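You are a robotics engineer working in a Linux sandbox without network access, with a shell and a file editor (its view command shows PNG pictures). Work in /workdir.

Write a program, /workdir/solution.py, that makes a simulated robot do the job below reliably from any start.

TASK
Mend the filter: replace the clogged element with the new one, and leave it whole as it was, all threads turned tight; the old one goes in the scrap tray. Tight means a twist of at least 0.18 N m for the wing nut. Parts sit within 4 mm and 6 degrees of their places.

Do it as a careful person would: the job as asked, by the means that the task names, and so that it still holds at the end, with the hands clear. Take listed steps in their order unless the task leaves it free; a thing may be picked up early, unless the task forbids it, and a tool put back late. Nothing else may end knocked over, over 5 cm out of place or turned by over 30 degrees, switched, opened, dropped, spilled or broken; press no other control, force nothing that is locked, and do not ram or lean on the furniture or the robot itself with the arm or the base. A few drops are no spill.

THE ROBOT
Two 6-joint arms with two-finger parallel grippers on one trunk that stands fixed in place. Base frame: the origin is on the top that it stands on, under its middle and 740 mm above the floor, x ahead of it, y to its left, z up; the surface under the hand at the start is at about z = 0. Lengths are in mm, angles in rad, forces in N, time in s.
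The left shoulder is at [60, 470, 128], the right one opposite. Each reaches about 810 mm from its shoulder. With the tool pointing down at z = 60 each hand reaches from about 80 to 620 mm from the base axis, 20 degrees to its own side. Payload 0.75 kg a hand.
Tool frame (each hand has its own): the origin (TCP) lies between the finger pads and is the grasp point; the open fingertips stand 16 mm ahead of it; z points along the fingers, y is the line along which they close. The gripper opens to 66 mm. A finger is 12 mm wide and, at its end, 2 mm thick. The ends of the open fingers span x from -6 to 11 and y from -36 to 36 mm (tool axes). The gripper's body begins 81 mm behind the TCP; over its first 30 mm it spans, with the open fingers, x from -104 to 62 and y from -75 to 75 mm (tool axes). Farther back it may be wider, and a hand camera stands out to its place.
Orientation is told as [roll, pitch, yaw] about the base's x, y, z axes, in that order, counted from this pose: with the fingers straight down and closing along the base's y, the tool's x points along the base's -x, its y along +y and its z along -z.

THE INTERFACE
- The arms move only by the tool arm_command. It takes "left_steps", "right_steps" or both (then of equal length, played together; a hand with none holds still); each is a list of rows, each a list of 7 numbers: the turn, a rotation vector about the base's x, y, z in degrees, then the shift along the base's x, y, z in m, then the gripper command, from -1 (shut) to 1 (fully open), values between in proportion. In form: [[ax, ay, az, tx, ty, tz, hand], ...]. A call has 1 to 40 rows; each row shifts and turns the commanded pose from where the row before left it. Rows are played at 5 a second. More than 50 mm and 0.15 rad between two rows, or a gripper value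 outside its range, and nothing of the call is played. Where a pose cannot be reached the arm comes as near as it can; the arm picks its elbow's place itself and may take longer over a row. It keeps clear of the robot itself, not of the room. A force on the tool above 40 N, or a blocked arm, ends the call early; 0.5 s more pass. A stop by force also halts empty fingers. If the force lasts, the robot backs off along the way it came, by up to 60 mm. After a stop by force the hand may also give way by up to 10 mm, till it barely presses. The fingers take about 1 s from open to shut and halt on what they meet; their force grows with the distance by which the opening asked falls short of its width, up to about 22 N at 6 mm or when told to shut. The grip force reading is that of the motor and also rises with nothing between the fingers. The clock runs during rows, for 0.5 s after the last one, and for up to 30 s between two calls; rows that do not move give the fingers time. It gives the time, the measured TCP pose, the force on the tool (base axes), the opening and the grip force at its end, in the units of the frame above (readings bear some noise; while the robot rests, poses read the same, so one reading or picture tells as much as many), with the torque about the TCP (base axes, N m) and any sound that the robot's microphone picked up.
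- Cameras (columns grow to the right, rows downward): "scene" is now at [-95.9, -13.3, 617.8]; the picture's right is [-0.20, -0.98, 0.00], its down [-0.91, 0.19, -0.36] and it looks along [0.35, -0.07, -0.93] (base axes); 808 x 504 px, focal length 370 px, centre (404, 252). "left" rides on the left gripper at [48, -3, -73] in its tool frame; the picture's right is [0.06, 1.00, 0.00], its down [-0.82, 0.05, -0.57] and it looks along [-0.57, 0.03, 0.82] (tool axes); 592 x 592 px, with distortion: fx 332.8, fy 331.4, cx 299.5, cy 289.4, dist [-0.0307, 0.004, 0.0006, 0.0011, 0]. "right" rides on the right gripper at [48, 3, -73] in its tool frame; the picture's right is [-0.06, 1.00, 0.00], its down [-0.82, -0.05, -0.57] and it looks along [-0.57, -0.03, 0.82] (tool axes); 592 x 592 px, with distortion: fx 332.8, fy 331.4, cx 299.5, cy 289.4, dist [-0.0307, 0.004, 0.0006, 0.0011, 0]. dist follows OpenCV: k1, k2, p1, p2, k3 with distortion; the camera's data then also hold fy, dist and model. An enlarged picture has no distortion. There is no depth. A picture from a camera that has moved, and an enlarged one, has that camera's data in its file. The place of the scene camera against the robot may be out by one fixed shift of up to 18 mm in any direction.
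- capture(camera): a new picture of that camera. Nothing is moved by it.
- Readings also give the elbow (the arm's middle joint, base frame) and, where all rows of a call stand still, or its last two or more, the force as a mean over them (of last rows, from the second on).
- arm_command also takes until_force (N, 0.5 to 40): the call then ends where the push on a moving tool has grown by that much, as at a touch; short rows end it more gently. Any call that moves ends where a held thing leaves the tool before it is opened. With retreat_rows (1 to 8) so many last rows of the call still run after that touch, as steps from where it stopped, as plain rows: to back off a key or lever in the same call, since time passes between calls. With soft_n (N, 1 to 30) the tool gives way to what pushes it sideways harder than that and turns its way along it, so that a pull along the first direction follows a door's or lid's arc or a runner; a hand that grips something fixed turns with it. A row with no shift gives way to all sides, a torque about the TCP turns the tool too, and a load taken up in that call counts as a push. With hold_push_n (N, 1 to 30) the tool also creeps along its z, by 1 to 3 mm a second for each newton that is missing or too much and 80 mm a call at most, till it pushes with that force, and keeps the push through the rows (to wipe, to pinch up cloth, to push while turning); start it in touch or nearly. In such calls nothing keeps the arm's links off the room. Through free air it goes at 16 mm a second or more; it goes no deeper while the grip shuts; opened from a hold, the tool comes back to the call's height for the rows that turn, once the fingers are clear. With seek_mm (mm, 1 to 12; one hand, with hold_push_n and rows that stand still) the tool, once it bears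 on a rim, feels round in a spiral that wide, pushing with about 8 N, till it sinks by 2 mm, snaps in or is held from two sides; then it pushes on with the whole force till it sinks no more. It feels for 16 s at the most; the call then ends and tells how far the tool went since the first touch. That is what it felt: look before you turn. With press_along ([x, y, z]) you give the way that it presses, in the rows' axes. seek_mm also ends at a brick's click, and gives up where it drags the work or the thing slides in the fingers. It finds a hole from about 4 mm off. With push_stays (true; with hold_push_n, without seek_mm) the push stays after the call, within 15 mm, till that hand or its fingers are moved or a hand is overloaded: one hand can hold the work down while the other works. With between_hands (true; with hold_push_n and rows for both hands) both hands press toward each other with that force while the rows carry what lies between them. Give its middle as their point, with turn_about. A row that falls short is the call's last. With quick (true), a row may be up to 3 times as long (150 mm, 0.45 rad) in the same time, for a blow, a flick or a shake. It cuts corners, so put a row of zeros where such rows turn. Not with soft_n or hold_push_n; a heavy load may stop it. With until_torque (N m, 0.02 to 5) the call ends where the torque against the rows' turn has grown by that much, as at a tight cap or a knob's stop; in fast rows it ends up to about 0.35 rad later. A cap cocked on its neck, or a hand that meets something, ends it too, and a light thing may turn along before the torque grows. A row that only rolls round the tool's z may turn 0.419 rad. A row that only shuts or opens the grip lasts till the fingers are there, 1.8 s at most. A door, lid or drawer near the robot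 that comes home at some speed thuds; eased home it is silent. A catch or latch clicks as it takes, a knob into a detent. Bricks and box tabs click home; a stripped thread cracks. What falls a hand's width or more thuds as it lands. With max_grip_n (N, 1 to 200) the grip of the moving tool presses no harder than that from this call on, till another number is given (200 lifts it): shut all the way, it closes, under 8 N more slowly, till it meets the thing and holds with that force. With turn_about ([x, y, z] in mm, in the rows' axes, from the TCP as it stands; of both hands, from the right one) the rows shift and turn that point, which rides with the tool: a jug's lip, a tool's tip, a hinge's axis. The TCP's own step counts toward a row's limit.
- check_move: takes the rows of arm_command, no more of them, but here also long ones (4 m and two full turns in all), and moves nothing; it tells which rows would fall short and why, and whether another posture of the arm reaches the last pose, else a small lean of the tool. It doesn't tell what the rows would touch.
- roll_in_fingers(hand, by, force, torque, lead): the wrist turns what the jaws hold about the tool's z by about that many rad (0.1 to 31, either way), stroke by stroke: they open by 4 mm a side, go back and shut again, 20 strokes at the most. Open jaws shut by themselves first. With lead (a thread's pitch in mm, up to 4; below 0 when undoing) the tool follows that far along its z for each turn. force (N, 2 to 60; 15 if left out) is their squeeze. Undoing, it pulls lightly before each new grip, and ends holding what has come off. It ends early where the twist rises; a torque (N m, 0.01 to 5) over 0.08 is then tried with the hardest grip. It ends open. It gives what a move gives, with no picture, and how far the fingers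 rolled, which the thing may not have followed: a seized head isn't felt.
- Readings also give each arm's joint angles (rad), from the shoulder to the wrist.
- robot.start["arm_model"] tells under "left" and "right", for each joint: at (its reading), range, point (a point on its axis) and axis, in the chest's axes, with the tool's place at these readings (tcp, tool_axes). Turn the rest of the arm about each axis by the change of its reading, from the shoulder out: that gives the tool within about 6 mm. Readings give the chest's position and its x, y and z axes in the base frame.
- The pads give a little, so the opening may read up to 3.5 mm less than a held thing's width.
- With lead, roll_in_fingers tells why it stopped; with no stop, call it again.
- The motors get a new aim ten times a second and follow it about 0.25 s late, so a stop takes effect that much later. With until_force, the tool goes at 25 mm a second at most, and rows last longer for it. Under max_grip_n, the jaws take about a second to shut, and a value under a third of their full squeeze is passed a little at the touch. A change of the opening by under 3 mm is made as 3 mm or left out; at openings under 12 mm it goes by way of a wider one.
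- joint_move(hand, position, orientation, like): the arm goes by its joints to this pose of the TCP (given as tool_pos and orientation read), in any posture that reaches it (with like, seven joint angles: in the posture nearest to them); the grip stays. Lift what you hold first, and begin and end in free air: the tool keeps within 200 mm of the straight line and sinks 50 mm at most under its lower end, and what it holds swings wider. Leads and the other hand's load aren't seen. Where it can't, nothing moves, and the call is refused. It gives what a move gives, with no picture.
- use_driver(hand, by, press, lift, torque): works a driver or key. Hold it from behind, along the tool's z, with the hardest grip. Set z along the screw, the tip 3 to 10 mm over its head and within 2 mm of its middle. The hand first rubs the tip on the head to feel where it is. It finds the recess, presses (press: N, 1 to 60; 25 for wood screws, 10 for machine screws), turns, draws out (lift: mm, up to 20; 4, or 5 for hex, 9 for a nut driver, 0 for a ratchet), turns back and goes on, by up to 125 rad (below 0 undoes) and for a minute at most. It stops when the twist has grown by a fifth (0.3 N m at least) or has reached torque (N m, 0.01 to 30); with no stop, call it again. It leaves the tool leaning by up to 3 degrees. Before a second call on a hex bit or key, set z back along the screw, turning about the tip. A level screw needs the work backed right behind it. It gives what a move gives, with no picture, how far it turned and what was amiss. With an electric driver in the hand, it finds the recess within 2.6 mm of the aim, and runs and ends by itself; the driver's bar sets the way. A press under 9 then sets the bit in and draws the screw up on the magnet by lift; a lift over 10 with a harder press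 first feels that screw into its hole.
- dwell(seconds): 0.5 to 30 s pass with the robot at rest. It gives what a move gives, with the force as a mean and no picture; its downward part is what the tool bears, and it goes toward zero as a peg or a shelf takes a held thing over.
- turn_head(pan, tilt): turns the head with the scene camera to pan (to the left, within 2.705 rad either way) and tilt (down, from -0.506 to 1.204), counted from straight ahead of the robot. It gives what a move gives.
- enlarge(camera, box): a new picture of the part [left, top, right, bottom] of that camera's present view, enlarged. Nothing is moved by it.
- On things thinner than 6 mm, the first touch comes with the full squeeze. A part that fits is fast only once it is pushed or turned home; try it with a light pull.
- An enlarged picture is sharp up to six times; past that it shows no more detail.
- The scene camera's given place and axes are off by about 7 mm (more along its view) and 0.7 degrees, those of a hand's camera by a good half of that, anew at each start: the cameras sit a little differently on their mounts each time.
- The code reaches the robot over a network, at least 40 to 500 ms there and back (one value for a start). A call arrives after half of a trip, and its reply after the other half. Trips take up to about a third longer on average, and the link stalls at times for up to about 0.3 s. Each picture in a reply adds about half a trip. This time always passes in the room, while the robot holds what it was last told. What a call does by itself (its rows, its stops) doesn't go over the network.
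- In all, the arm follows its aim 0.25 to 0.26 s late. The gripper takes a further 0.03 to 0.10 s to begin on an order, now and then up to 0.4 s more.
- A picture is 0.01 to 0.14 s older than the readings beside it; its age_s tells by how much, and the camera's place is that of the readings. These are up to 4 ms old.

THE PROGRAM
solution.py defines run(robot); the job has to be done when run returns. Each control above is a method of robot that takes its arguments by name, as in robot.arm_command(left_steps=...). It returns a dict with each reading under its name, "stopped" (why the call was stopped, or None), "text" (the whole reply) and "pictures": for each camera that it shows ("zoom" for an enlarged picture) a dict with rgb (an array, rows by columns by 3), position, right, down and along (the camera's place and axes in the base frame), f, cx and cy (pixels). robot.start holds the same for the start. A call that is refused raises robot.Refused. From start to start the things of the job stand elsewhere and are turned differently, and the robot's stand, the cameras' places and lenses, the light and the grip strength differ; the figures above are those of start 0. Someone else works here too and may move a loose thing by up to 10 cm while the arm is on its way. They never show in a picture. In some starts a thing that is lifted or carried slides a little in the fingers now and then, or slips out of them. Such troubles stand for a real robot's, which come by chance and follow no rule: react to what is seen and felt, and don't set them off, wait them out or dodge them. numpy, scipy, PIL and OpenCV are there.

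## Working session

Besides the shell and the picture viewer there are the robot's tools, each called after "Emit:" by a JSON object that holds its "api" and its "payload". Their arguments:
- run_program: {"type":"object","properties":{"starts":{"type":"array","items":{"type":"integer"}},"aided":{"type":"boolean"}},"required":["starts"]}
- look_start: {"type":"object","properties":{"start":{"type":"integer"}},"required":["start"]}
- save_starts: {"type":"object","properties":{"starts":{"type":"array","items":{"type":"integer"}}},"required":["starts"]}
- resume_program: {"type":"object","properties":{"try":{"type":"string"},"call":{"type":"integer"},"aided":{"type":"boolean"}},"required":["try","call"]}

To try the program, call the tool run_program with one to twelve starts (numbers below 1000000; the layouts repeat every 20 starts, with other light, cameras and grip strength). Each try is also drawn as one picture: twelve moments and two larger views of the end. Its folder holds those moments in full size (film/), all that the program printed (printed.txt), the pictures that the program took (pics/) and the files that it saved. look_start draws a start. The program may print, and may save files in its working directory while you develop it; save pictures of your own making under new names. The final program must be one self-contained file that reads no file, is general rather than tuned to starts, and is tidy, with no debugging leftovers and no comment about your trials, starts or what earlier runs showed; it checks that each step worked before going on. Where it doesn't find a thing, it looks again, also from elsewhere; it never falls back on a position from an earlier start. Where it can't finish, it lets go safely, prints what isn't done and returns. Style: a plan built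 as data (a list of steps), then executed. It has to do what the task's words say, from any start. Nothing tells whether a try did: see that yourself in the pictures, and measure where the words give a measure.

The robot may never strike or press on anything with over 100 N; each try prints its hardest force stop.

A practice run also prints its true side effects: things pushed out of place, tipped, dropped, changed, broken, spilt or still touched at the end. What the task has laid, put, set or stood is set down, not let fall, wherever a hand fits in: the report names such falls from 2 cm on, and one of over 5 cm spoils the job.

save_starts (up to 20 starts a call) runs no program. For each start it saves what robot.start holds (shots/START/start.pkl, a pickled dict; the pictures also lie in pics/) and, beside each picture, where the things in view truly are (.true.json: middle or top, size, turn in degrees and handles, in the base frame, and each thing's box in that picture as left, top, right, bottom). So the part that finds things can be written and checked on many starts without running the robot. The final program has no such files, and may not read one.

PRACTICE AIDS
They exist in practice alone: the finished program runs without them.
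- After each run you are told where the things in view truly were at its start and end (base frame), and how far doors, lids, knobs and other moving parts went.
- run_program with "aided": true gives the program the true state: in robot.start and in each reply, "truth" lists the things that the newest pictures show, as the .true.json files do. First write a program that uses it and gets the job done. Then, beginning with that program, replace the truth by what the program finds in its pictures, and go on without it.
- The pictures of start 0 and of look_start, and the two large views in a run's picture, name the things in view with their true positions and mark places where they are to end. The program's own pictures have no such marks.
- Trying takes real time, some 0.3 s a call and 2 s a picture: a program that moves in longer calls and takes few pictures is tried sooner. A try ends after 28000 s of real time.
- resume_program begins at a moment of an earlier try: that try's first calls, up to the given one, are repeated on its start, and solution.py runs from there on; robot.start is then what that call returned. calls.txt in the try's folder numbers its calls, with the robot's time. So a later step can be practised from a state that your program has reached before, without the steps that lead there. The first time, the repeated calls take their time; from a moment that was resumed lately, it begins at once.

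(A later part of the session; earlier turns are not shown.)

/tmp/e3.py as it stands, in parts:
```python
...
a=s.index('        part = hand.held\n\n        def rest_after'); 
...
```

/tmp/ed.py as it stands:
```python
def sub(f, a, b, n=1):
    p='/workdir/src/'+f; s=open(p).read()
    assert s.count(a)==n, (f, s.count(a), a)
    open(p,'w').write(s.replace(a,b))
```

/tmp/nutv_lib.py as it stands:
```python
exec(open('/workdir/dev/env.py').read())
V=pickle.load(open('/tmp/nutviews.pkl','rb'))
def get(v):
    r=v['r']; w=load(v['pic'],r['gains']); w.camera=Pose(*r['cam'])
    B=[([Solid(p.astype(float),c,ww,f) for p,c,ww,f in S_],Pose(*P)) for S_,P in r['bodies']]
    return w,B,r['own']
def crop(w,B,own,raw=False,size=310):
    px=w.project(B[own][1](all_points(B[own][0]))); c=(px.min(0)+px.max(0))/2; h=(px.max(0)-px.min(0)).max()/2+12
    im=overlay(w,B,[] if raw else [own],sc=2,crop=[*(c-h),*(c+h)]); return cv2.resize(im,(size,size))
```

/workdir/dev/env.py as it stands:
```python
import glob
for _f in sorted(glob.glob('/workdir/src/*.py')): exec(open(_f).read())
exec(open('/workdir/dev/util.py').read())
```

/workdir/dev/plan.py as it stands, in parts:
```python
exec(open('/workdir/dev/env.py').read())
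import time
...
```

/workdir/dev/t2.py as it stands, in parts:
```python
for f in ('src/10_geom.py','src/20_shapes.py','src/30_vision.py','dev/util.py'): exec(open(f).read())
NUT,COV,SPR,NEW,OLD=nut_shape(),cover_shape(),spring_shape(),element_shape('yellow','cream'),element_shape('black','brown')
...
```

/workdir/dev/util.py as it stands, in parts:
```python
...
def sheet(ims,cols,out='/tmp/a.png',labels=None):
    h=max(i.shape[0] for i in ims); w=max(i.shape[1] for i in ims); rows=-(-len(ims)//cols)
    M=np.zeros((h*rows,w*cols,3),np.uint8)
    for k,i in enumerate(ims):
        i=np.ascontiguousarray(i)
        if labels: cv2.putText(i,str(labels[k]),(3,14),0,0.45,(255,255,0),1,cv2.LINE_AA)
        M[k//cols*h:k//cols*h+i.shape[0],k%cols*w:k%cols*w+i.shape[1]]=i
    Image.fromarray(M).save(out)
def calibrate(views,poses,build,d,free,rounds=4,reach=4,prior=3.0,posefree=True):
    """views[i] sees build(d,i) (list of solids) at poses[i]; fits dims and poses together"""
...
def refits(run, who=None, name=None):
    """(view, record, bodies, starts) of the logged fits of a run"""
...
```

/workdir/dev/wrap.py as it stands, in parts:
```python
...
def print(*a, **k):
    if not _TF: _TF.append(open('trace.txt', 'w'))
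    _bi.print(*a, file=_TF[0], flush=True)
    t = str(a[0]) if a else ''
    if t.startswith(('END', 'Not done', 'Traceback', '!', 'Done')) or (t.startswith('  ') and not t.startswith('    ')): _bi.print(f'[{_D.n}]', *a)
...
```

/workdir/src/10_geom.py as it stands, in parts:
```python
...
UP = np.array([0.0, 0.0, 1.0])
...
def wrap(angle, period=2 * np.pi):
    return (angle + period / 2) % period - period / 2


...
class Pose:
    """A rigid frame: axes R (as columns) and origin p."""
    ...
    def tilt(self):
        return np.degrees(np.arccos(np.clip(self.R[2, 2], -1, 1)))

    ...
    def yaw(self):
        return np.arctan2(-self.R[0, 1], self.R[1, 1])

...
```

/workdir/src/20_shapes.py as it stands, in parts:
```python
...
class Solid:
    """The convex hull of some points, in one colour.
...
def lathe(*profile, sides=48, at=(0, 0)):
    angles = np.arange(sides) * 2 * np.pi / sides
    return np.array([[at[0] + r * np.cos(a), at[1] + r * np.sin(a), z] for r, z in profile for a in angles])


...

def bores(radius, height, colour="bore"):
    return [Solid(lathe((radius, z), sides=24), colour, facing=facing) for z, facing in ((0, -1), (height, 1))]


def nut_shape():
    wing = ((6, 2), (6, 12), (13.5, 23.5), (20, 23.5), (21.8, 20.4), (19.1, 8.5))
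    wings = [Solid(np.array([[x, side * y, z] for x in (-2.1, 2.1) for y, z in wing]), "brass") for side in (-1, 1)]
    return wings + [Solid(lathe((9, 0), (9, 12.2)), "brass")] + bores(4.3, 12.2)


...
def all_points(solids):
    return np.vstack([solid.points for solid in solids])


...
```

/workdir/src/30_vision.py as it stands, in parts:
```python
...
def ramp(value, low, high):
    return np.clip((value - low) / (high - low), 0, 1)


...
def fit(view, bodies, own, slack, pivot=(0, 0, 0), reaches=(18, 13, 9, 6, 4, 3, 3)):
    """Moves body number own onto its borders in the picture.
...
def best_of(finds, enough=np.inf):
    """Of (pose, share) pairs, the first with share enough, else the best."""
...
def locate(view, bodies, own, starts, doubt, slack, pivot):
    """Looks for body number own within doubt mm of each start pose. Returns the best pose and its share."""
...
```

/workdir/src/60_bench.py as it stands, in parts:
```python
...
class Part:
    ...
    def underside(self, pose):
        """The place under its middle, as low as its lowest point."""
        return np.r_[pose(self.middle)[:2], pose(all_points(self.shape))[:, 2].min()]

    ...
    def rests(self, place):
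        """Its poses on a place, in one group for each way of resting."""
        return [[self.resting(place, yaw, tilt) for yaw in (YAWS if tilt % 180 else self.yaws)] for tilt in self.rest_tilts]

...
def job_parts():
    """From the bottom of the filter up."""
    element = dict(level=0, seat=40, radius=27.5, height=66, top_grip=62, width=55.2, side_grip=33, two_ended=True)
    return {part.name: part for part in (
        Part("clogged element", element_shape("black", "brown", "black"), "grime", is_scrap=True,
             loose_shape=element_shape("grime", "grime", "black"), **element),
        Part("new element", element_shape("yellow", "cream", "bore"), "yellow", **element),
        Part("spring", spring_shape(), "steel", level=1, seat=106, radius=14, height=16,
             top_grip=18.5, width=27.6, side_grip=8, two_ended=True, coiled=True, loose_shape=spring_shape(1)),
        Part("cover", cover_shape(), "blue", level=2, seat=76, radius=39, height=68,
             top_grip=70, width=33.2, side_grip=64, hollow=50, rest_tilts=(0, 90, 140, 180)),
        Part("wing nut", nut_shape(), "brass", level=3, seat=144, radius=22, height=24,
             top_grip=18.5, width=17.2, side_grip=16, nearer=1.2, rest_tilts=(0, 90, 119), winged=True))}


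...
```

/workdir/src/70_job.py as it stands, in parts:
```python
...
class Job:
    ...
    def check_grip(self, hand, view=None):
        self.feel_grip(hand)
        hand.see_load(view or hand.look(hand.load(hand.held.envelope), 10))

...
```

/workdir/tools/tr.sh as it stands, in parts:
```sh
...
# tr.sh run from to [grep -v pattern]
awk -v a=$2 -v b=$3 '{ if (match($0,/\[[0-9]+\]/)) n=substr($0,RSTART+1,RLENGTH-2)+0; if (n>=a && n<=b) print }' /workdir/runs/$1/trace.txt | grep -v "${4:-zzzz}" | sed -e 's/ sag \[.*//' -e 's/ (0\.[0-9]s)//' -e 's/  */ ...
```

View /tmp/a.png

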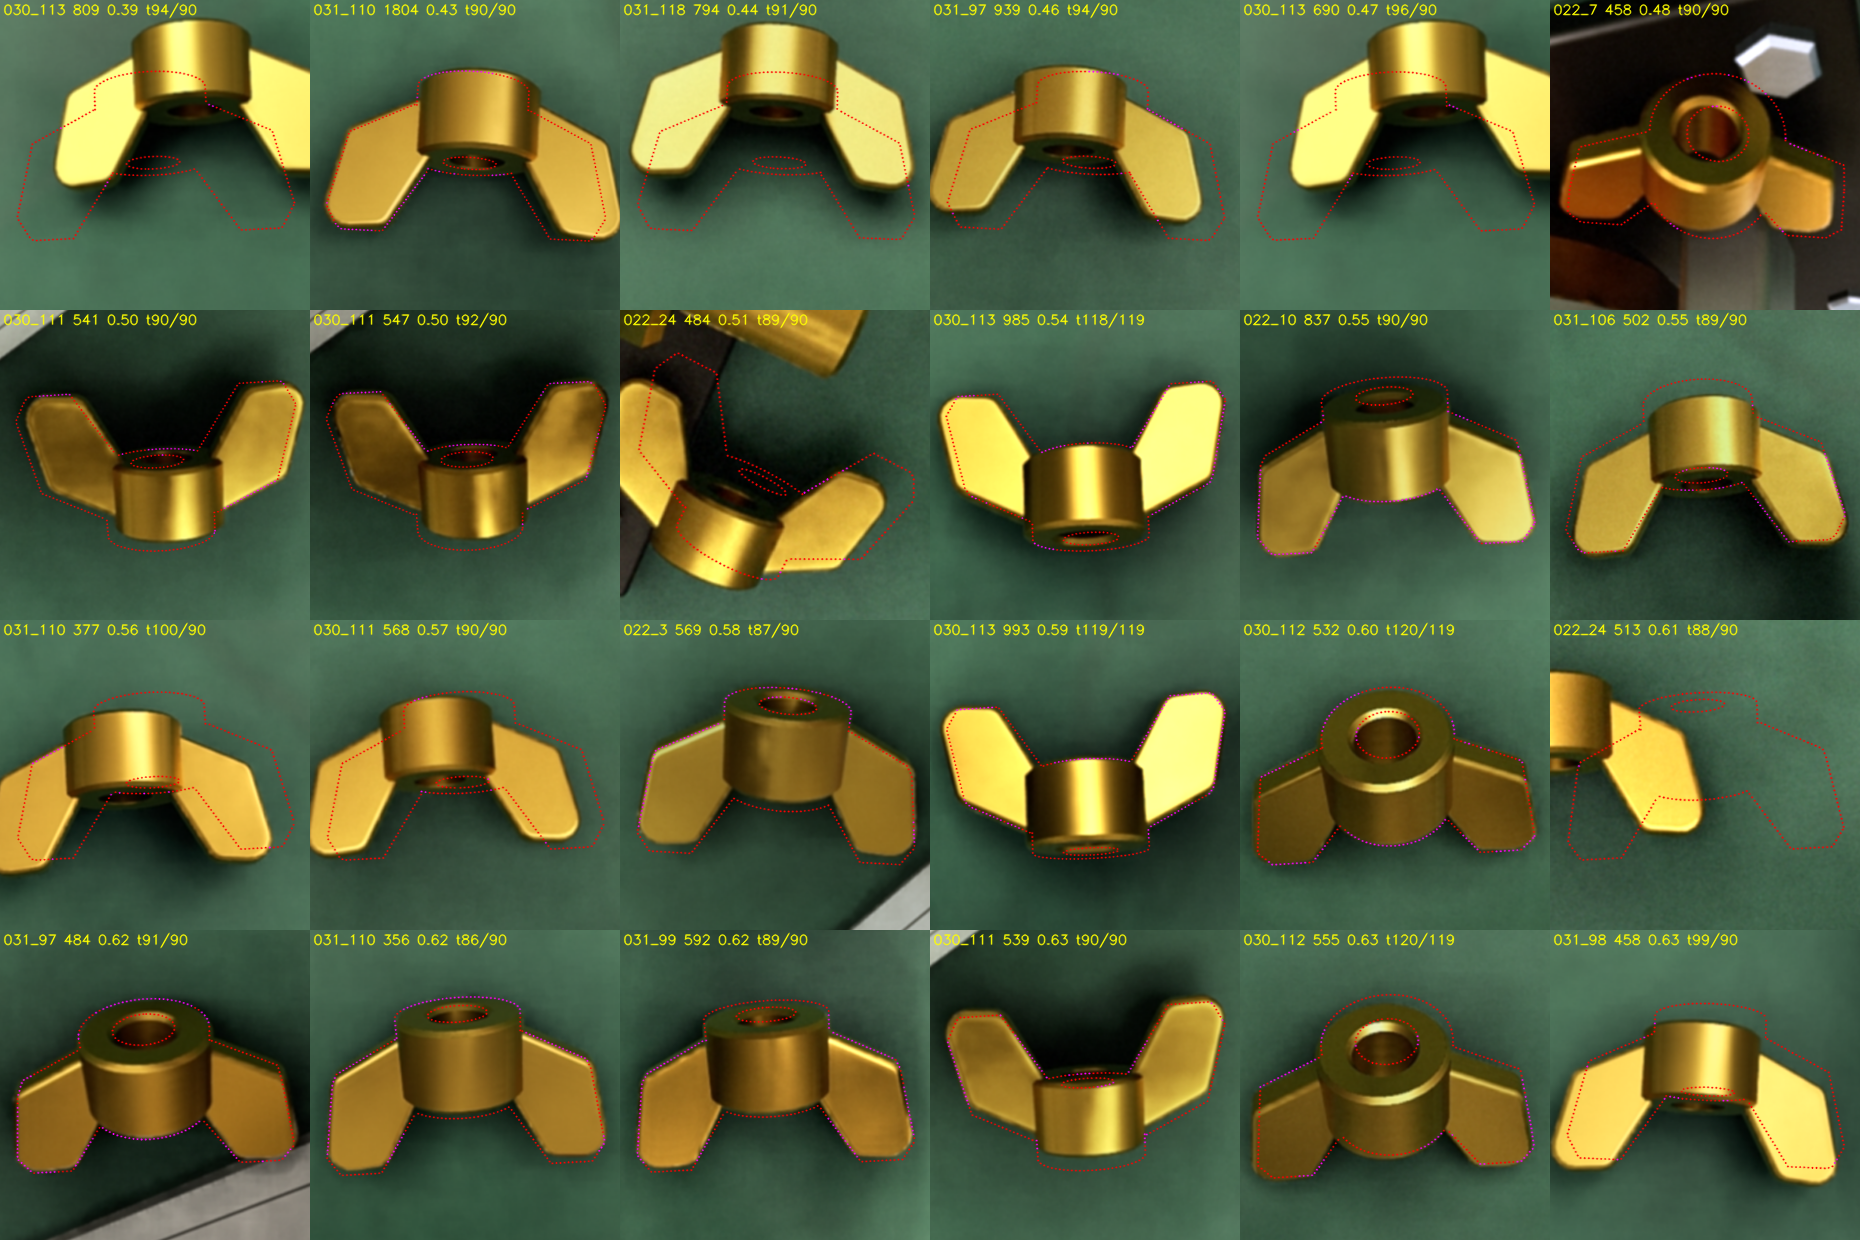

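```bash
cd /workdir && cat >> /tmp/nutv_lib.py <<'E'
def getfit(v):
    w,B,own=get(v); B[own]=(B[own][0],Pose(*v['r']['pose'])); return w,B,own
E
cat > /tmp/nutv_cal.py <<'E'
exec(open('/tmp/nutv_lib.py').read())
rng=np.random.default_rng(0)
S=[v for v in V if v['who']=='sight' and v['ok'] and v['share']>0.5]
S=[v for v in S if v['T'][6]>45][::4]+[v for v in S if v['T'][6]<45][::5]
print(len(S))
views=[];poses=[]
for v in S:
    w,B,own=getfit(v); p,s=fit(w,[(nut_shape(),B[own][1])],0,[15,15,15,10,10,15],UP*12)
    views.append(w);poses.append(p)
def build(d,i):
    wing=((d['y0'],d['z0']),(d['y0'],d['z1']),(d['y2'],d['z2']),(d['y3'],d['z3']),(d['y4'],d['z4']),(d['y5'],d['z5']))
    wings=[Solid(np.array([[x,side*y,z] for x in (-d['t'],d['t']) for y,z in wing]),'brass') for side in (-1,1)]
    return wings+[Solid(lathe((d['r']-d['c'],0),(d['r'],d['c']),(d['r'],d['h']-d['c']),(d['r']-d['c'],d['h'])),'brass')]
d=dict(y0=6,z0=2,z1=12,y2=13.5,z2=23.5,y3=20,z3=23.5,y4=21.8,z4=20.4,y5=19.1,z5=8.5,t=2.1,r=9,h=12.2,c=0.6)
d=calibrate(views,poses,build,d,[k for k in d if k not in('y0','r')],rounds=5,reach=5)
d=calibrate(views,poses,build,d,[k for k in d if k not in('y0','r')],rounds=3,reach=3)
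ims=[];lab=[]
for k,(w,p,v) in enumerate(zip(views,poses,S)):
    B=[(build(d,0),p)]; p2,s=fit(w,B,0,[15,15,15,10,10,15],UP*12,reaches=(3,3))
    roll=np.degrees(np.arcsin(p2.R[2,1]))
    print(v['run'],v['n'],f"{v['share']:.2f} -> {s:.2f} tilt {p2.tilt:.0f} true {v['T'][6]} roll {roll:.0f} z {p2(all_points(B[0][0]))[:,2].min():.1f}")
    if k%2==0 and len(ims)<24: ims.append(crop(w,B,0)); lab.append(f"{v['run'][:3]}_{v['run'][9:]} {v['n']} {s:.2f} t{p2.tilt:.0f}")
sheet(ims,6,'/tmp/a.png',lab)
E
python3 /tmp/nutv_cal.py
```

```text
59
rms 0.65 {'z0': 1.41, 'z1': 10.0, 'y2': 12.77, 'z2': 21.79, 'y3': 19.6, 'z3': 22.23, 'y4': 21.56, 'z4': 19.55, 'y5': 19.06, 'z5': 8.1, 't': 2.09, 'h': 11.51, 'c': 0.63}
rms 0.52 {'z0': 1.39, 'z1': 9.95, 'y2': 12.77, 'z2': 21.74, 'y3': 19.54, 'z3': 22.2, 'y4': 21.58, 'z4': 19.59, 'y5': 19.06, 'z5': 8.08, 't': 2.1, 'h': 11.43, 'c': 0.56}
022_start10 835 0.58 -> 0.84 tilt 89 true 90.0 roll 1 z 2.4
022_start10 855 0.62 -> 0.97 tilt 89 true 90.0 roll 1 z 2.4
022_start10 875 0.55 -> 0.82 tilt 94 true 90.0 roll -0 z 3.3
022_start3 569 0.58 -> 0.93 tilt 89 true 90.0 roll 0 z 0.5
022_start3 595 0.63 -> 0.89 tilt 116 true 119.0 roll -0 z 2.7
022_start7 464 0.57 -> 0.77 tilt 89 true 90.0 roll -0 z 5.9
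022_start7 903 0.75 -> 0.84 tilt 119 true 119.0 roll -2 z 0.9
023_start36 375 0.69 -> 0.94 tilt 118 true 119.0 roll 1 z 2.7
023_start36 416 0.79 -> 0.97 tilt 118 true 119.0 roll 0 z 2.1
023_start36 438 0.68 -> 0.96 tilt 115 true 119.0 roll 3 z 4.8
023_start36 463 0.66 -> 0.99 tilt 120 true 119.0 roll -0 z 2.7
024_start45 434 0.66 -> 0.99 tilt 117 true 119.0 roll -2 z -0.7
024_start45 824 0.70 -> 0.87 tilt 120 true 119.0 roll 3 z 3.9
024_start45 871 0.72 -> 0.99 tilt 118 true 119.0 roll 2 z 4.6
029_start102 443 0.64 -> 0.94 tilt 117 true 119.0 roll -1 z 2.9
029_start102 472 0.66 -> 0.98 tilt 117 true 119.0 roll -1 z 7.6
029_start117 690 0.63 -> 0.93 tilt 119 true 119.0 roll -2 z 4.7
029_start117 710 0.67 -> 0.85 tilt 118 true 119.0 roll -1 z -2.4
030_start111 565 0.78 -> 0.90 tilt 92 true 90.0 roll -2 z 2.7
030_start112 530 0.64 -> 0.99 tilt 119 true 119.0 roll -0 z 5.2
030_start112 557 0.61 -> 0.97 tilt 118 true 119.0 roll 1 z 0.7
030_start112 577 0.64 -> 0.97 tilt 118 true 119.0 roll 1 z -0.1
030_start112 597 0.55 -> 0.91 tilt 89 true 90.0 roll 1 z 0.1
030_start113 983 0.55 -> 0.93 tilt 118 true 119.0 roll 0 z 5.1
030_start113 1010 0.65 -> 0.96 tilt 120 true 119.0 roll 3 z 5.4
030_start113 1136 0.65 -> 0.96 tilt 121 true 119.0 roll 5 z 4.6
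031_start110 354 0.66 -> 0.95 tilt 89 true 90.0 roll -0 z 1.9
031_start110 489 0.55 -> 0.90 tilt 92 true 90.0 roll 1 z 8.0
031_start110 1107 0.71 -> 0.67 tilt 90 true 90.0 roll 1 z 2.3
031_start110 1622 0.51 -> 0.75 tilt 87 true 90.0 roll 5 z -2.1
031_start113 629 0.70 -> 0.91 tilt 88 true 90.0 roll 1 z 3.9
031_start113 847 0.71 -> 0.97 tilt 118 true 119.0 roll -1 z 0.7
031_start118 537 0.66 -> 0.99 tilt 91 true 90.0 roll 1 z 3.1
031_start118 1359 0.60 -> 0.88 tilt 92 true 90.0 roll -4 z 6.6
031_start118 1910 0.62 -> 0.97 tilt 90 true 90.0 roll -0 z 4.6
031_start118 1937 0.62 -> 0.93 tilt 119 true 119.0 roll -4 z -1.9
031_start118 1956 0.64 -> 0.97 tilt 119 true 119.0 roll -3 z -3.7
031_start96 577 0.63 -> 0.97 tilt 88 true 90.0 roll 1 z -0.7
031_start97 498 0.61 -> 0.96 tilt 89 true 90.0 roll -0 z 2.9
031_start98 460 0.57 -> 0.83 tilt 95 true 90.0 roll 2 z 5.6
031_start99 592 0.62 -> 0.89 tilt 89 true 90.0 roll -0 z -0.3
031_start99 626 0.50 -> 0.71 tilt 89 true 90.0 roll -1 z 0.2
022_start10 894 0.86 -> 0.80 tilt 2 true 0.0 roll 2 z -0.8
022_start3 635 0.86 -> 0.84 tilt 2 true 0.0 roll 2 z 1.4
022_start7 560 0.83 -> 0.85 tilt 1 true 0.0 roll 1 z 2.7
022_start7 606 0.89 -> 0.87 tilt 1 true 0.0 roll -1 z 1.4
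022_start7 998 0.85 -> 0.84 tilt 1 true 0.0 roll -0 z 4.3
023_start36 488 0.88 -> 0.83 tilt 1 true 0.0 roll 1 z 2.9
024_start45 345 0.84 -> 0.83 tilt 3 true 0.0 roll 3 z 0.5
029_start102 495 0.89 -> 0.83 tilt 2 true 0.0 roll -2 z 3.1
029_start117 759 0.85 -> 0.73 tilt 2 true 0.0 roll 2 z 1.2
030_start112 617 0.83 -> 0.70 tilt 5 true 0.0 roll 5 z 0.9
030_start113 547 0.89 -> 0.86 tilt 1 true 0.0 roll -1 z 8.5
030_start113 1171 0.82 -> 0.82 tilt 3 true 0.0 roll -3 z -0.1
031_start113 443 0.89 -> 0.74 tilt 1 true 0.0 roll -0 z 4.0
031_start113 500 0.87 -> 0.83 tilt 4 true 0.0 roll 3 z 5.3
031_start113 879 0.71 -> 0.42 tilt 26 true 0.0 roll 24 z -10.6
031_start96 600 0.89 -> 0.87 tilt 2 true 0.0 roll -1 z 1.6
031_start98 484 0.76 -> 0.71 tilt 13 true 0.0 roll -13 z -0.4
```

View /tmp/a.png

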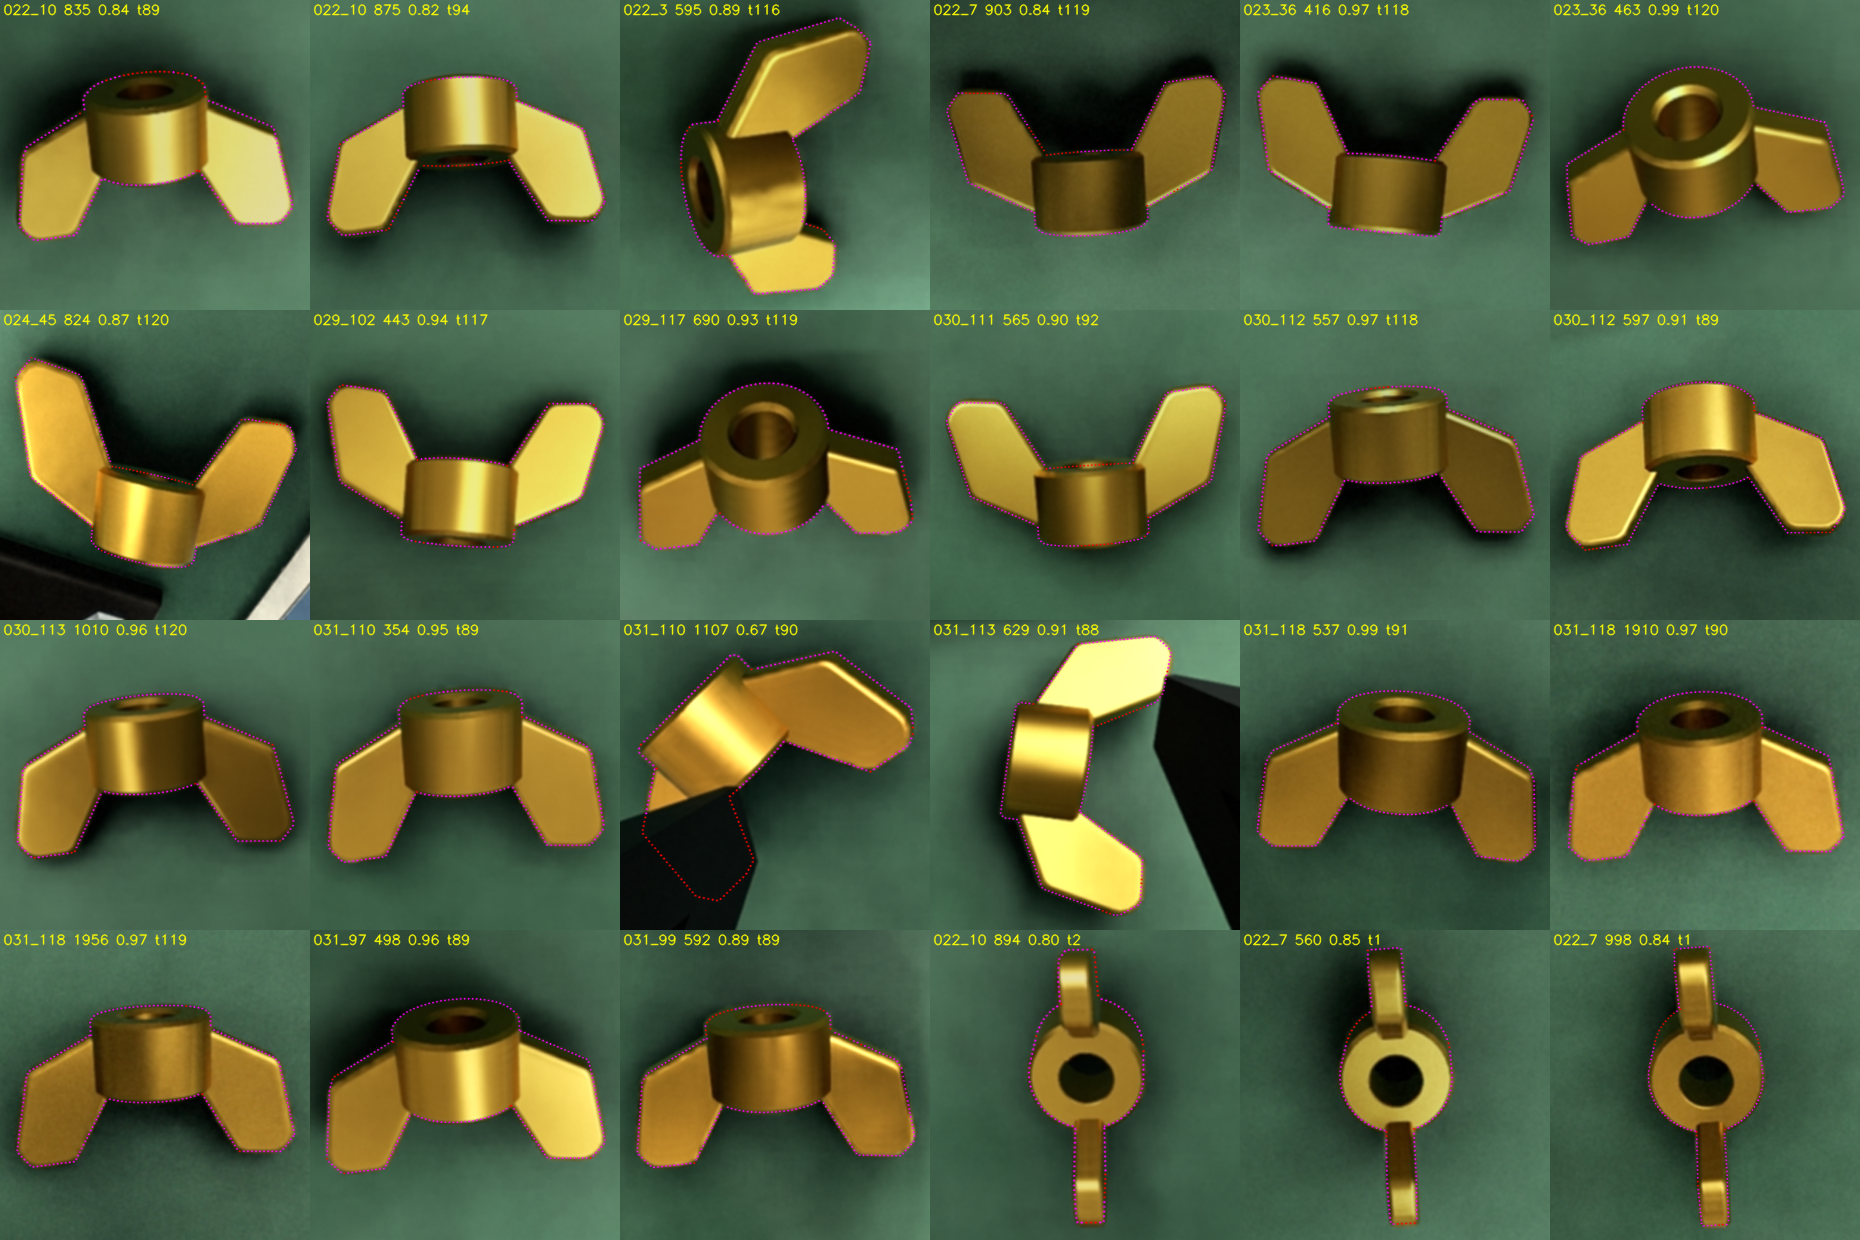

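```bash
cd /workdir && cat > /tmp/nutv_eval.py <<'E'
exec(open('/tmp/nutv_lib.py').read())
import collections
def new_shape(k,bw):
    wing=np.array(((6,1.4),(6,10),(12.8,21.8),(19.6,22.2),(21.6,19.6),(19.1,8.1)))*k
    wings=[Solid(np.array([[x,side*y,z] for x in (-2.1,2.1) for y,z in wing]),'brass') for side in (-1,1)]
    return wings+[Solid(lathe((8.4*k,0),(9*k,0.6),(9*k,10.9*k),(8.4*k,11.5*k)),'brass')]+([replace(b,weight=bw) for b in bores(4.3,11.5*k)] if bw else [])
nut=job_parts()['wing nut']
who=sys.argv[1]; step=int(sys.argv[2])
S=[v for v in V if v['who']==who and v['T'][6]<150][::step]
shapes={'old':nut_shape(),'new':new_shape(1.025,0),'newb':new_shape(1.025,0.4)}
R=collections.defaultdict(list)
for v in S:
    w,B,own=getfit(v); P=B[own][1]; r=v['r']; place=np.r_[P(UP*12)[:2],0]
    for nm,sh in shapes.items():
        B[own]=(sh,P); out=[]
        for g in nut.rests(place):
            p,s=locate(w,B,own,g[::1],r['doubt'] if r['doubt']>10 else 12,r['slack'],r['pivot'])
            ask=min(abs(p.tilt-t) for t in (0,90,119,180)); out.append((p,s*(0.8+0.2*ramp(ask,10,4))*ramp(abs(nut.underside(p)[2]-3),38,16)))
        p,s=best_of(out); t=min((0,90,119),key=lambda t:abs(t-p.tilt))
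        wrong=max([s2 for p2,s2 in out if min((0,90,119),key=lambda t:abs(t-p2.tilt))!=v['T'][6]],default=0)
        R[nm,v['T'][6]].append((s,t==v['T'][6],nut.underside(p)[2],wrong))
for k in sorted(R,key=lambda k:k[::-1]):
    a=np.array(R[k]); print(k,len(a),'share pct',np.percentile(a[:,0],[0,10,50,90]),'right',a[:,1].mean().round(2),'z',np.median(a[:,2]).round(1),'wrong pct',np.percentile(a[:,3],[50,90,100]))
E
(python3 /tmp/nutv_eval.py sight 3 > /tmp/e1.txt &  python3 /tmp/nutv_eval.py search_table 8 > /tmp/e2.txt; wait); cat /tmp/e1.txt /tmp/e2.txt; nproc
```

```text
('new', 0.0) 27 share pct [0.58 0.66 0.83 0.89] right 1.0 z -0.9 wrong pct [0.28 0.34 0.36]
('newb', 0.0) 27 share pct [0.55 0.66 0.84 0.9 ] right 1.0 z -0.8 wrong pct [0.25 0.32 0.34]
('old', 0.0) 27 share pct [0.58 0.73 0.86 0.93] right 1.0 z -0.8 wrong pct [0.24 0.27 0.28]
('new', 90.0) 51 share pct [0.66 0.75 0.88 0.97] right 1.0 z 1.0 wrong pct [0.62 0.75 0.92]
('newb', 90.0) 51 share pct [0.64 0.73 0.84 0.91] right 1.0 z 1.0 wrong pct [0.62 0.72 0.88]
('old', 90.0) 51 share pct [0.39 0.45 0.56 0.67] right 0.65 z 1.7 wrong pct [0.44 0.58 0.62]
('new', 119.0) 32 share pct [0.85 0.89 0.97 0.99] right 0.97 z -0.8 wrong pct [0.66 0.82 0.91]
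('newb', 119.0) 32 share pct [0.84 0.87 0.91 0.94] right 1.0 z -0.8 wrong pct [0.63 0.78 0.86]
('old', 119.0) 32 share pct [0.54 0.61 0.66 0.75] right 0.91 z -1.0 wrong pct [0.49 0.58 0.69]
('new', 0.0) 2 share pct [0.97 0.97 0.97 0.98] right 1.0 z 0.6 wrong pct [0.34 0.4  0.41]
('newb', 0.0) 2 share pct [0.95 0.95 0.96 0.97] right 1.0 z 0.7 wrong pct [0.32 0.38 0.39]
('old', 0.0) 2 share pct [0.93 0.93 0.94 0.95] right 1.0 z -0.6 wrong pct [0.3  0.33 0.34]
('new', 90.0) 78 share pct [0.16 0.7  0.89 0.98] right 0.95 z -0.1 wrong pct [0.45 0.6  0.76]
('newb', 90.0) 78 share pct [0.15 0.65 0.85 0.92] right 0.95 z -0.1 wrong pct [0.42 0.62 0.71]
('old', 90.0) 78 share pct [0.13 0.48 0.62 0.7 ] right 0.92 z 0.4 wrong pct [0.38 0.55 0.64]
('new', 119.0) 14 share pct [0.87 0.93 0.95 0.98] right 1.0 z -0.3 wrong pct [0.41 0.62 0.67]
('newb', 119.0) 14 share pct [0.85 0.87 0.91 0.92] right 1.0 z -0.4 wrong pct [0.41 0.58 0.68]
('old', 119.0) 14 share pct [0.62 0.64 0.74 0.79] right 1.0 z -0.3 wrong pct [0.39 0.53 0.68]
2
```

```bash
cd /workdir && cat > /tmp/nutv_eval2.py <<'E'
exec(open('/workdir/dev/env.py').read())
import collections,re
def new_shape(k,bw):
    wing=np.array(((6,1.4),(6,10),(12.8,21.8),(19.6,22.2),(21.6,19.6),(19.1,8.1)))*k
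    wings=[Solid(np.array([[x,side*y,z] for x in (-2.1,2.1) for y,z in wing]),'brass') for side in (-1,1)]
    return wings+[Solid(lathe((8.4*k,0),(9*k,0.6),(9*k,10.9*k),(8.4*k,11.5*k)),'brass')]+([replace(b,weight=bw) for b in bores(4.3,11.5*k)] if bw else [])
shapes={'old':nut_shape(),'newb':new_shape(1.025,0.5),'new1':new_shape(1.025,1)}
R=collections.defaultdict(list)
for d in sorted(glob.glob('runs/028_*'))[int(sys.argv[1])::2]:
    run=os.path.basename(d); T={}
    for l in open(d+'/trace.txt'):
        m=re.match(r'\s+\[(\d+)\] \S+ (sight|see_load) wing nut.*TRUE\[(\d+)\] \[([-\d.]+), ([-\d.]+)\] z\[([-\d.]+), ([-\d.]+)\] yaw([-\d.]+) tilt(\d+)',l)
        if m and m[1]==m[3]: T[int(m[1])]=[float(x) for x in m.groups()[2:]]
    for k,(v,r,B,S) in enumerate(refits(run,('sight','see_load'),'wing nut')):
        if r['who']=='sight' and (S[0].p[2]<100 or k%3 or r['n'] not in T): continue
        if r['who']=='see_load' and len(S)>1: continue
        ref=None
        for nm,sh in shapes.items():
            B[r['own']]=(sh,B[r['own']][1])
            p,s=locate(v,B,r['own'],S,r['doubt'],r['slack'],r['pivot'])
            ref=ref or p
            R[r['who'],nm].append((s,*(p.p-ref.p),np.degrees(wrap(p.yaw-ref.yaw,np.pi)),p.p[2]-(T[r['n']][3]+T[r['n']][4])/2+12 if r['who']=='sight' else 0))
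for k in sorted(R):
    a=np.array(R[k]); print(k,len(a),'share',np.percentile(a[:,0],[0,10,50,90]),'mean',a[:,1:].mean(0),'std',a[:,1:].std(0))
E
(python3 /tmp/nutv_eval2.py 0 > /tmp/e1.txt &  python3 /tmp/nutv_eval2.py 1 > /tmp/e2.txt; wait); cat /tmp/e1.txt /tmp/e2.txt
```

```text
('see_load', 'new1') 37 share [0.52 0.56 0.69 0.77] mean [ 0.23  0.02 -0.87  0.01  0.  ] std [0.25 0.04 0.36 0.13 0.  ]
('see_load', 'newb') 37 share [0.56 0.58 0.72 0.81] mean [ 0.17  0.02 -0.79 -0.01  0.  ] std [0.25 0.04 0.35 0.17 0.  ]
('see_load', 'old') 37 share [0.53 0.58 0.71 0.79] mean [0. 0. 0. 0. 0.] std [0. 0. 0. 0. 0.]
('sight', 'new1') 79 share [0.5  0.57 0.64 0.74] mean [ 0.06 -0.06  0.46 -0.02  0.2 ] std [0.16 0.36 0.73 0.14 0.64]
('sight', 'newb') 79 share [0.52 0.55 0.63 0.74] mean [ 0.07 -0.09  0.32  0.    0.05] std [0.17 0.37 0.71 0.24 0.66]
('sight', 'old') 79 share [0.49 0.53 0.62 0.72] mean [ 0.    0.    0.    0.   -0.27] std [0.   0.   0.   0.   0.88]
('see_load', 'new1') 33 share [0.49 0.56 0.65 0.76] mean [ 0.35  0.04 -1.01  0.08  0.  ] std [0.27 0.06 0.37 0.14 0.  ]
('see_load', 'newb') 33 share [0.51 0.59 0.69 0.79] mean [ 0.34  0.03 -0.98  0.06  0.  ] std [0.28 0.06 0.36 0.15 0.  ]
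('see_load', 'old') 33 share [0.54 0.59 0.66 0.77] mean [0. 0. 0. 0. 0.] std [0. 0. 0. 0. 0.]
('sight', 'new1') 79 share [0.48 0.54 0.63 0.7 ] mean [ 0.    0.09  0.5  -0.08 -0.16] std [0.16 0.34 0.68 0.1  0.67]
('sight', 'newb') 79 share [0.49 0.56 0.63 0.71] mean [ 0.02  0.05  0.35 -0.08 -0.3 ] std [0.16 0.39 0.72 0.14 0.74]
('sight', 'old') 79 share [0.45 0.53 0.62 0.71] mean [ 0.    0.    0.    0.   -0.65] std [0.  0.  0.  0.  0.8]
```

```bash
cd /workdir && python3 - <<'E'
exec(open('/tmp/ed.py').read())
sub('20_shapes.py','''def bores(radius, height, colour="bore"):
    return [Solid(lathe((radius, z), sides=24), colour, facing=facing) for z, facing in ((0, -1), (height, 1))]
''','''def bores(radius, height, colour="bore", weight=1.0):
    return [Solid(lathe((radius, z), sides=24), colour, weight, facing) for z, facing in ((0, -1), (height, 1))]
''')
sub('20_shapes.py','''    wing = ((6, 2), (6, 12), (13.5, 23.5), (20, 23.5), (21.8, 20.4), (19.1, 8.5))
''','''    wing = ((6.2, 1.4), (6.2, 10.3), (13.1, 22.3), (20.1, 22.8), (22.1, 20.1), (19.6, 8.3))
''')
sub('20_shapes.py','''    return wings + [Solid(lathe((9, 0), (9, 12.2)), "brass")] + bores(4.3, 12.2)
''','''    return wings + [Solid(lathe((8.6, 0), (9.2, 0.6), (9.2, 11.2), (8.6, 11.8)), "brass")] + bores(4.3, 11.8, weight=0.5)
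''')
sub('60_bench.py','nearer=1.2','nearer=0.95')
E
cat runs/031_start110/printed.txt | head -40; cat runs/031_start113/printed.txt | head -40; cat runs/031_start118/printed.txt | head -30; cat dev/x_drop2.py
```

```text
[148] ! DROP wing nut from [ 82.2  -8.8 166.8]
[150]   the wing nut has slipped out of the fingers
[181] ! DROP cover from [168.6 -73.8 119.5]
[183]   the cover has slipped out of the fingers
[379]   the wing nut is not where it was
[491]   the wing nut is not where it was
[606]   the wing nut is not where it was
[714]   the wing nut is not to be seen
[744]   the wing nut is not where it was
[856]   the wing nut is not where it was
[970]   the wing nut is not where it was
[1079]   the wing nut is not to be seen
[1103] ! way_out wing nut [ 197.7 -218.3    9. ] ('right', array([ 161.7, -206. ,   25. ]), 0, 75) [ 72.4 -19.4   0. ]
[1201]   the wing nut is not where it was
[1314]   the wing nut is not where it was
[1429]   the wing nut is not where it was
[1538]   the wing nut is not to be seen
[1619] ! way_out wing nut [ 245.1 -232.1    9. ] ('right', array([ 285.9, -243.1,   19.2]), 42, -15) [-72.4  19.4   0. ]
[1689]   the wing nut is not where it was
[1804]   the wing nut is not where it was
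[1804] Not done: put the wing nut on; tighten the wing nut; take the hands clear
[1805] END calls 1805 sim 2764.6 real 3025 cpu 575
[138] ! DROP wing nut from [ 307.9 -227.1   97.5]
[140]   the wing nut has slipped out of the fingers
[164] ! DROP cover from [ 277.  -145.1  121.4]
[166]   the cover has slipped out of the fingers
[267]   the new element has slipped out of the fingers
[379]   the cover has slipped out of the fingers
[439] ! way_out wing nut [ 392.1 -183.3   12. ] ('right', array([ 399.7, -149.2,   25.1]), 14, -15) [-19.4 -72.4   0. ]
[458] ! way_out wing nut [ 383.1 -242.9   12. ] ('right', array([ 381.7, -206.6,   25.1]), 14, 0) [ -0. -75.   0.]
[478] ! way_out wing nut [ 403.7 -286.9   12. ] ('right', array([ 376.8, -268.9,   23.9]), 14, -135) [ 53. -53.   0.]
[513]   the wing nut has slipped out of the fingers
[620]   the hand met something on its way
[621]   the hand met something on its way
[622]   the hand met something on its way
[622] ! way_out wing nut [  30.5 -322.4    9. ] ('right', array([  -5.3, -340.4,   19.2]), 42, 135) [53. 53.  0.]
[623]   the hand met something on its way
[623] ! way_out wing nut [  30.5 -322.4    9. ] ('right', array([  -5.3, -340.4,   19.2]), 42, 135) [53. 53.  0.]
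[624]   the hand met something on its way
[624] ! way_out wing nut [  30.5 -322.4    9. ] ('right', array([  59. , -309.9,   19.2]), 42, 90) [-75.   0.   0.]
[737]   the wing nut has slipped out of the fingers
[858]   the wing nut has slipped out of the fingers
[868] ! way_out wing nut [ -21.6 -349.    12. ] ('right', array([  10.7, -327.3,   19.2]), 42, 105) [-72.4 -19.4   0. ]
[871]   the hand met something on its way
[872]   the hand met something on its way
[873]   the hand met something on its way
[874]   the hand met something on its way
[874] ! way_out wing nut [ -26.3 -351.3   12. ] ('right', array([   5.6, -329.7,   19.2]), 42, 105) [-72.4 -19.4   0. ]
[893] ! way_out wing nut [ -44.7 -359.9   12. ] ('right', array([ -73.6, -384.8,   19.2]), 42, 150) [37.5 65.   0. ]
[894]   the hand met something on its way
[894] ! way_out wing nut [ -44.7 -359.9   12. ] ('right', array([ -19.1, -330.6,   19.2]), 42, 120) [-65.  -37.5   0. ]
[1009]   the wing nut is not to be seen
[1009] Not done: put the wing nut on; tighten the wing nut; take the hands clear
[1010] END calls 1010 sim 1659.5 real 1716 cpu 193
[160] ! DROP wing nut from [ 83.8  -4.5 152.3]
[162]   the wing nut has slipped out of the fingers
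[235] ! DROP cover from [ 92.4 -56.3 117.5]
[237]   the cover has slipped out of the fingers
[422]   the wing nut is not where it was
[564]   the wing nut is not where it was
[686]   the wing nut is not where it was
[805]   the wing nut is not where it was
[911]   the wing nut is not to be seen
[1028]   the wing nut is not where it was
[1147]   the wing nut is not where it was
[1252]   the wing nut is not to be seen
[1373]   the wing nut is not where it was
[1478] ! way_out wing nut [101.3  73.5   9. ] ('right', array([113.3,  38.5,  25. ]), 0, 15) [-19.4  72.4   0. ]
[1596]   the wing nut is not where it was
[1704]   the wing nut is not where it was
[1806]   the wing nut is not to be seen
[1949]   the fingers did not shut on the wing nut
[1970]   the fingers did not shut on the wing nut
[1970] Not done: put the wing nut on; tighten the wing nut; take the hands clear
[1974] END calls 1974 sim 2850.5 real 3060 cpu 560

# practice only: lets each part fall once on its way
_cross0 = Job.cross
class _F: done = set(); rng = None; names = ('wing nut', 'cover'); p = 1.0
def _cross(self, hand, goal):
    if _F.rng is None: _F.rng = np.random.default_rng(int(abs(self.link.robot.start['left_tool_pos'][0]) * 1000 + abs(self.link.robot.start['right_tool_pos'][1]) * 77) + 5)
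    part = hand.held
    if part and part.name in _F.names and part.name not in _F.done and apart(hand.pose.p, goal.p) > 110:
        _F.done.add(part.name)
        if _F.rng.random() < _F.p:
            way = self.bench.crossing(hand, goal)
            ok = [k for k in range(2, len(way) - 1) if apart(hand.forward(way[k])[0].p + hand.offset, self.bench.filter.p) > 95] or [len(way) - 2]
            k = _F.rng.choice(ok)
            way = way[:k + 1]; way[-1] = way[-1] + np.array([0, 0, 0, _F.rng.uniform(-0.4, 0.4), _F.rng.uniform(-0.5, 0.5), 0])
            hand.through(way)
            print(f'! DROP {part.name} from {hand.load.p}')
            hand.set_opening(66); hand.set_opening(0)
            hand.resting = False
            self.feel_grip(hand)
    return _cross0(self, hand, goal)
Job.cross = _cross
```

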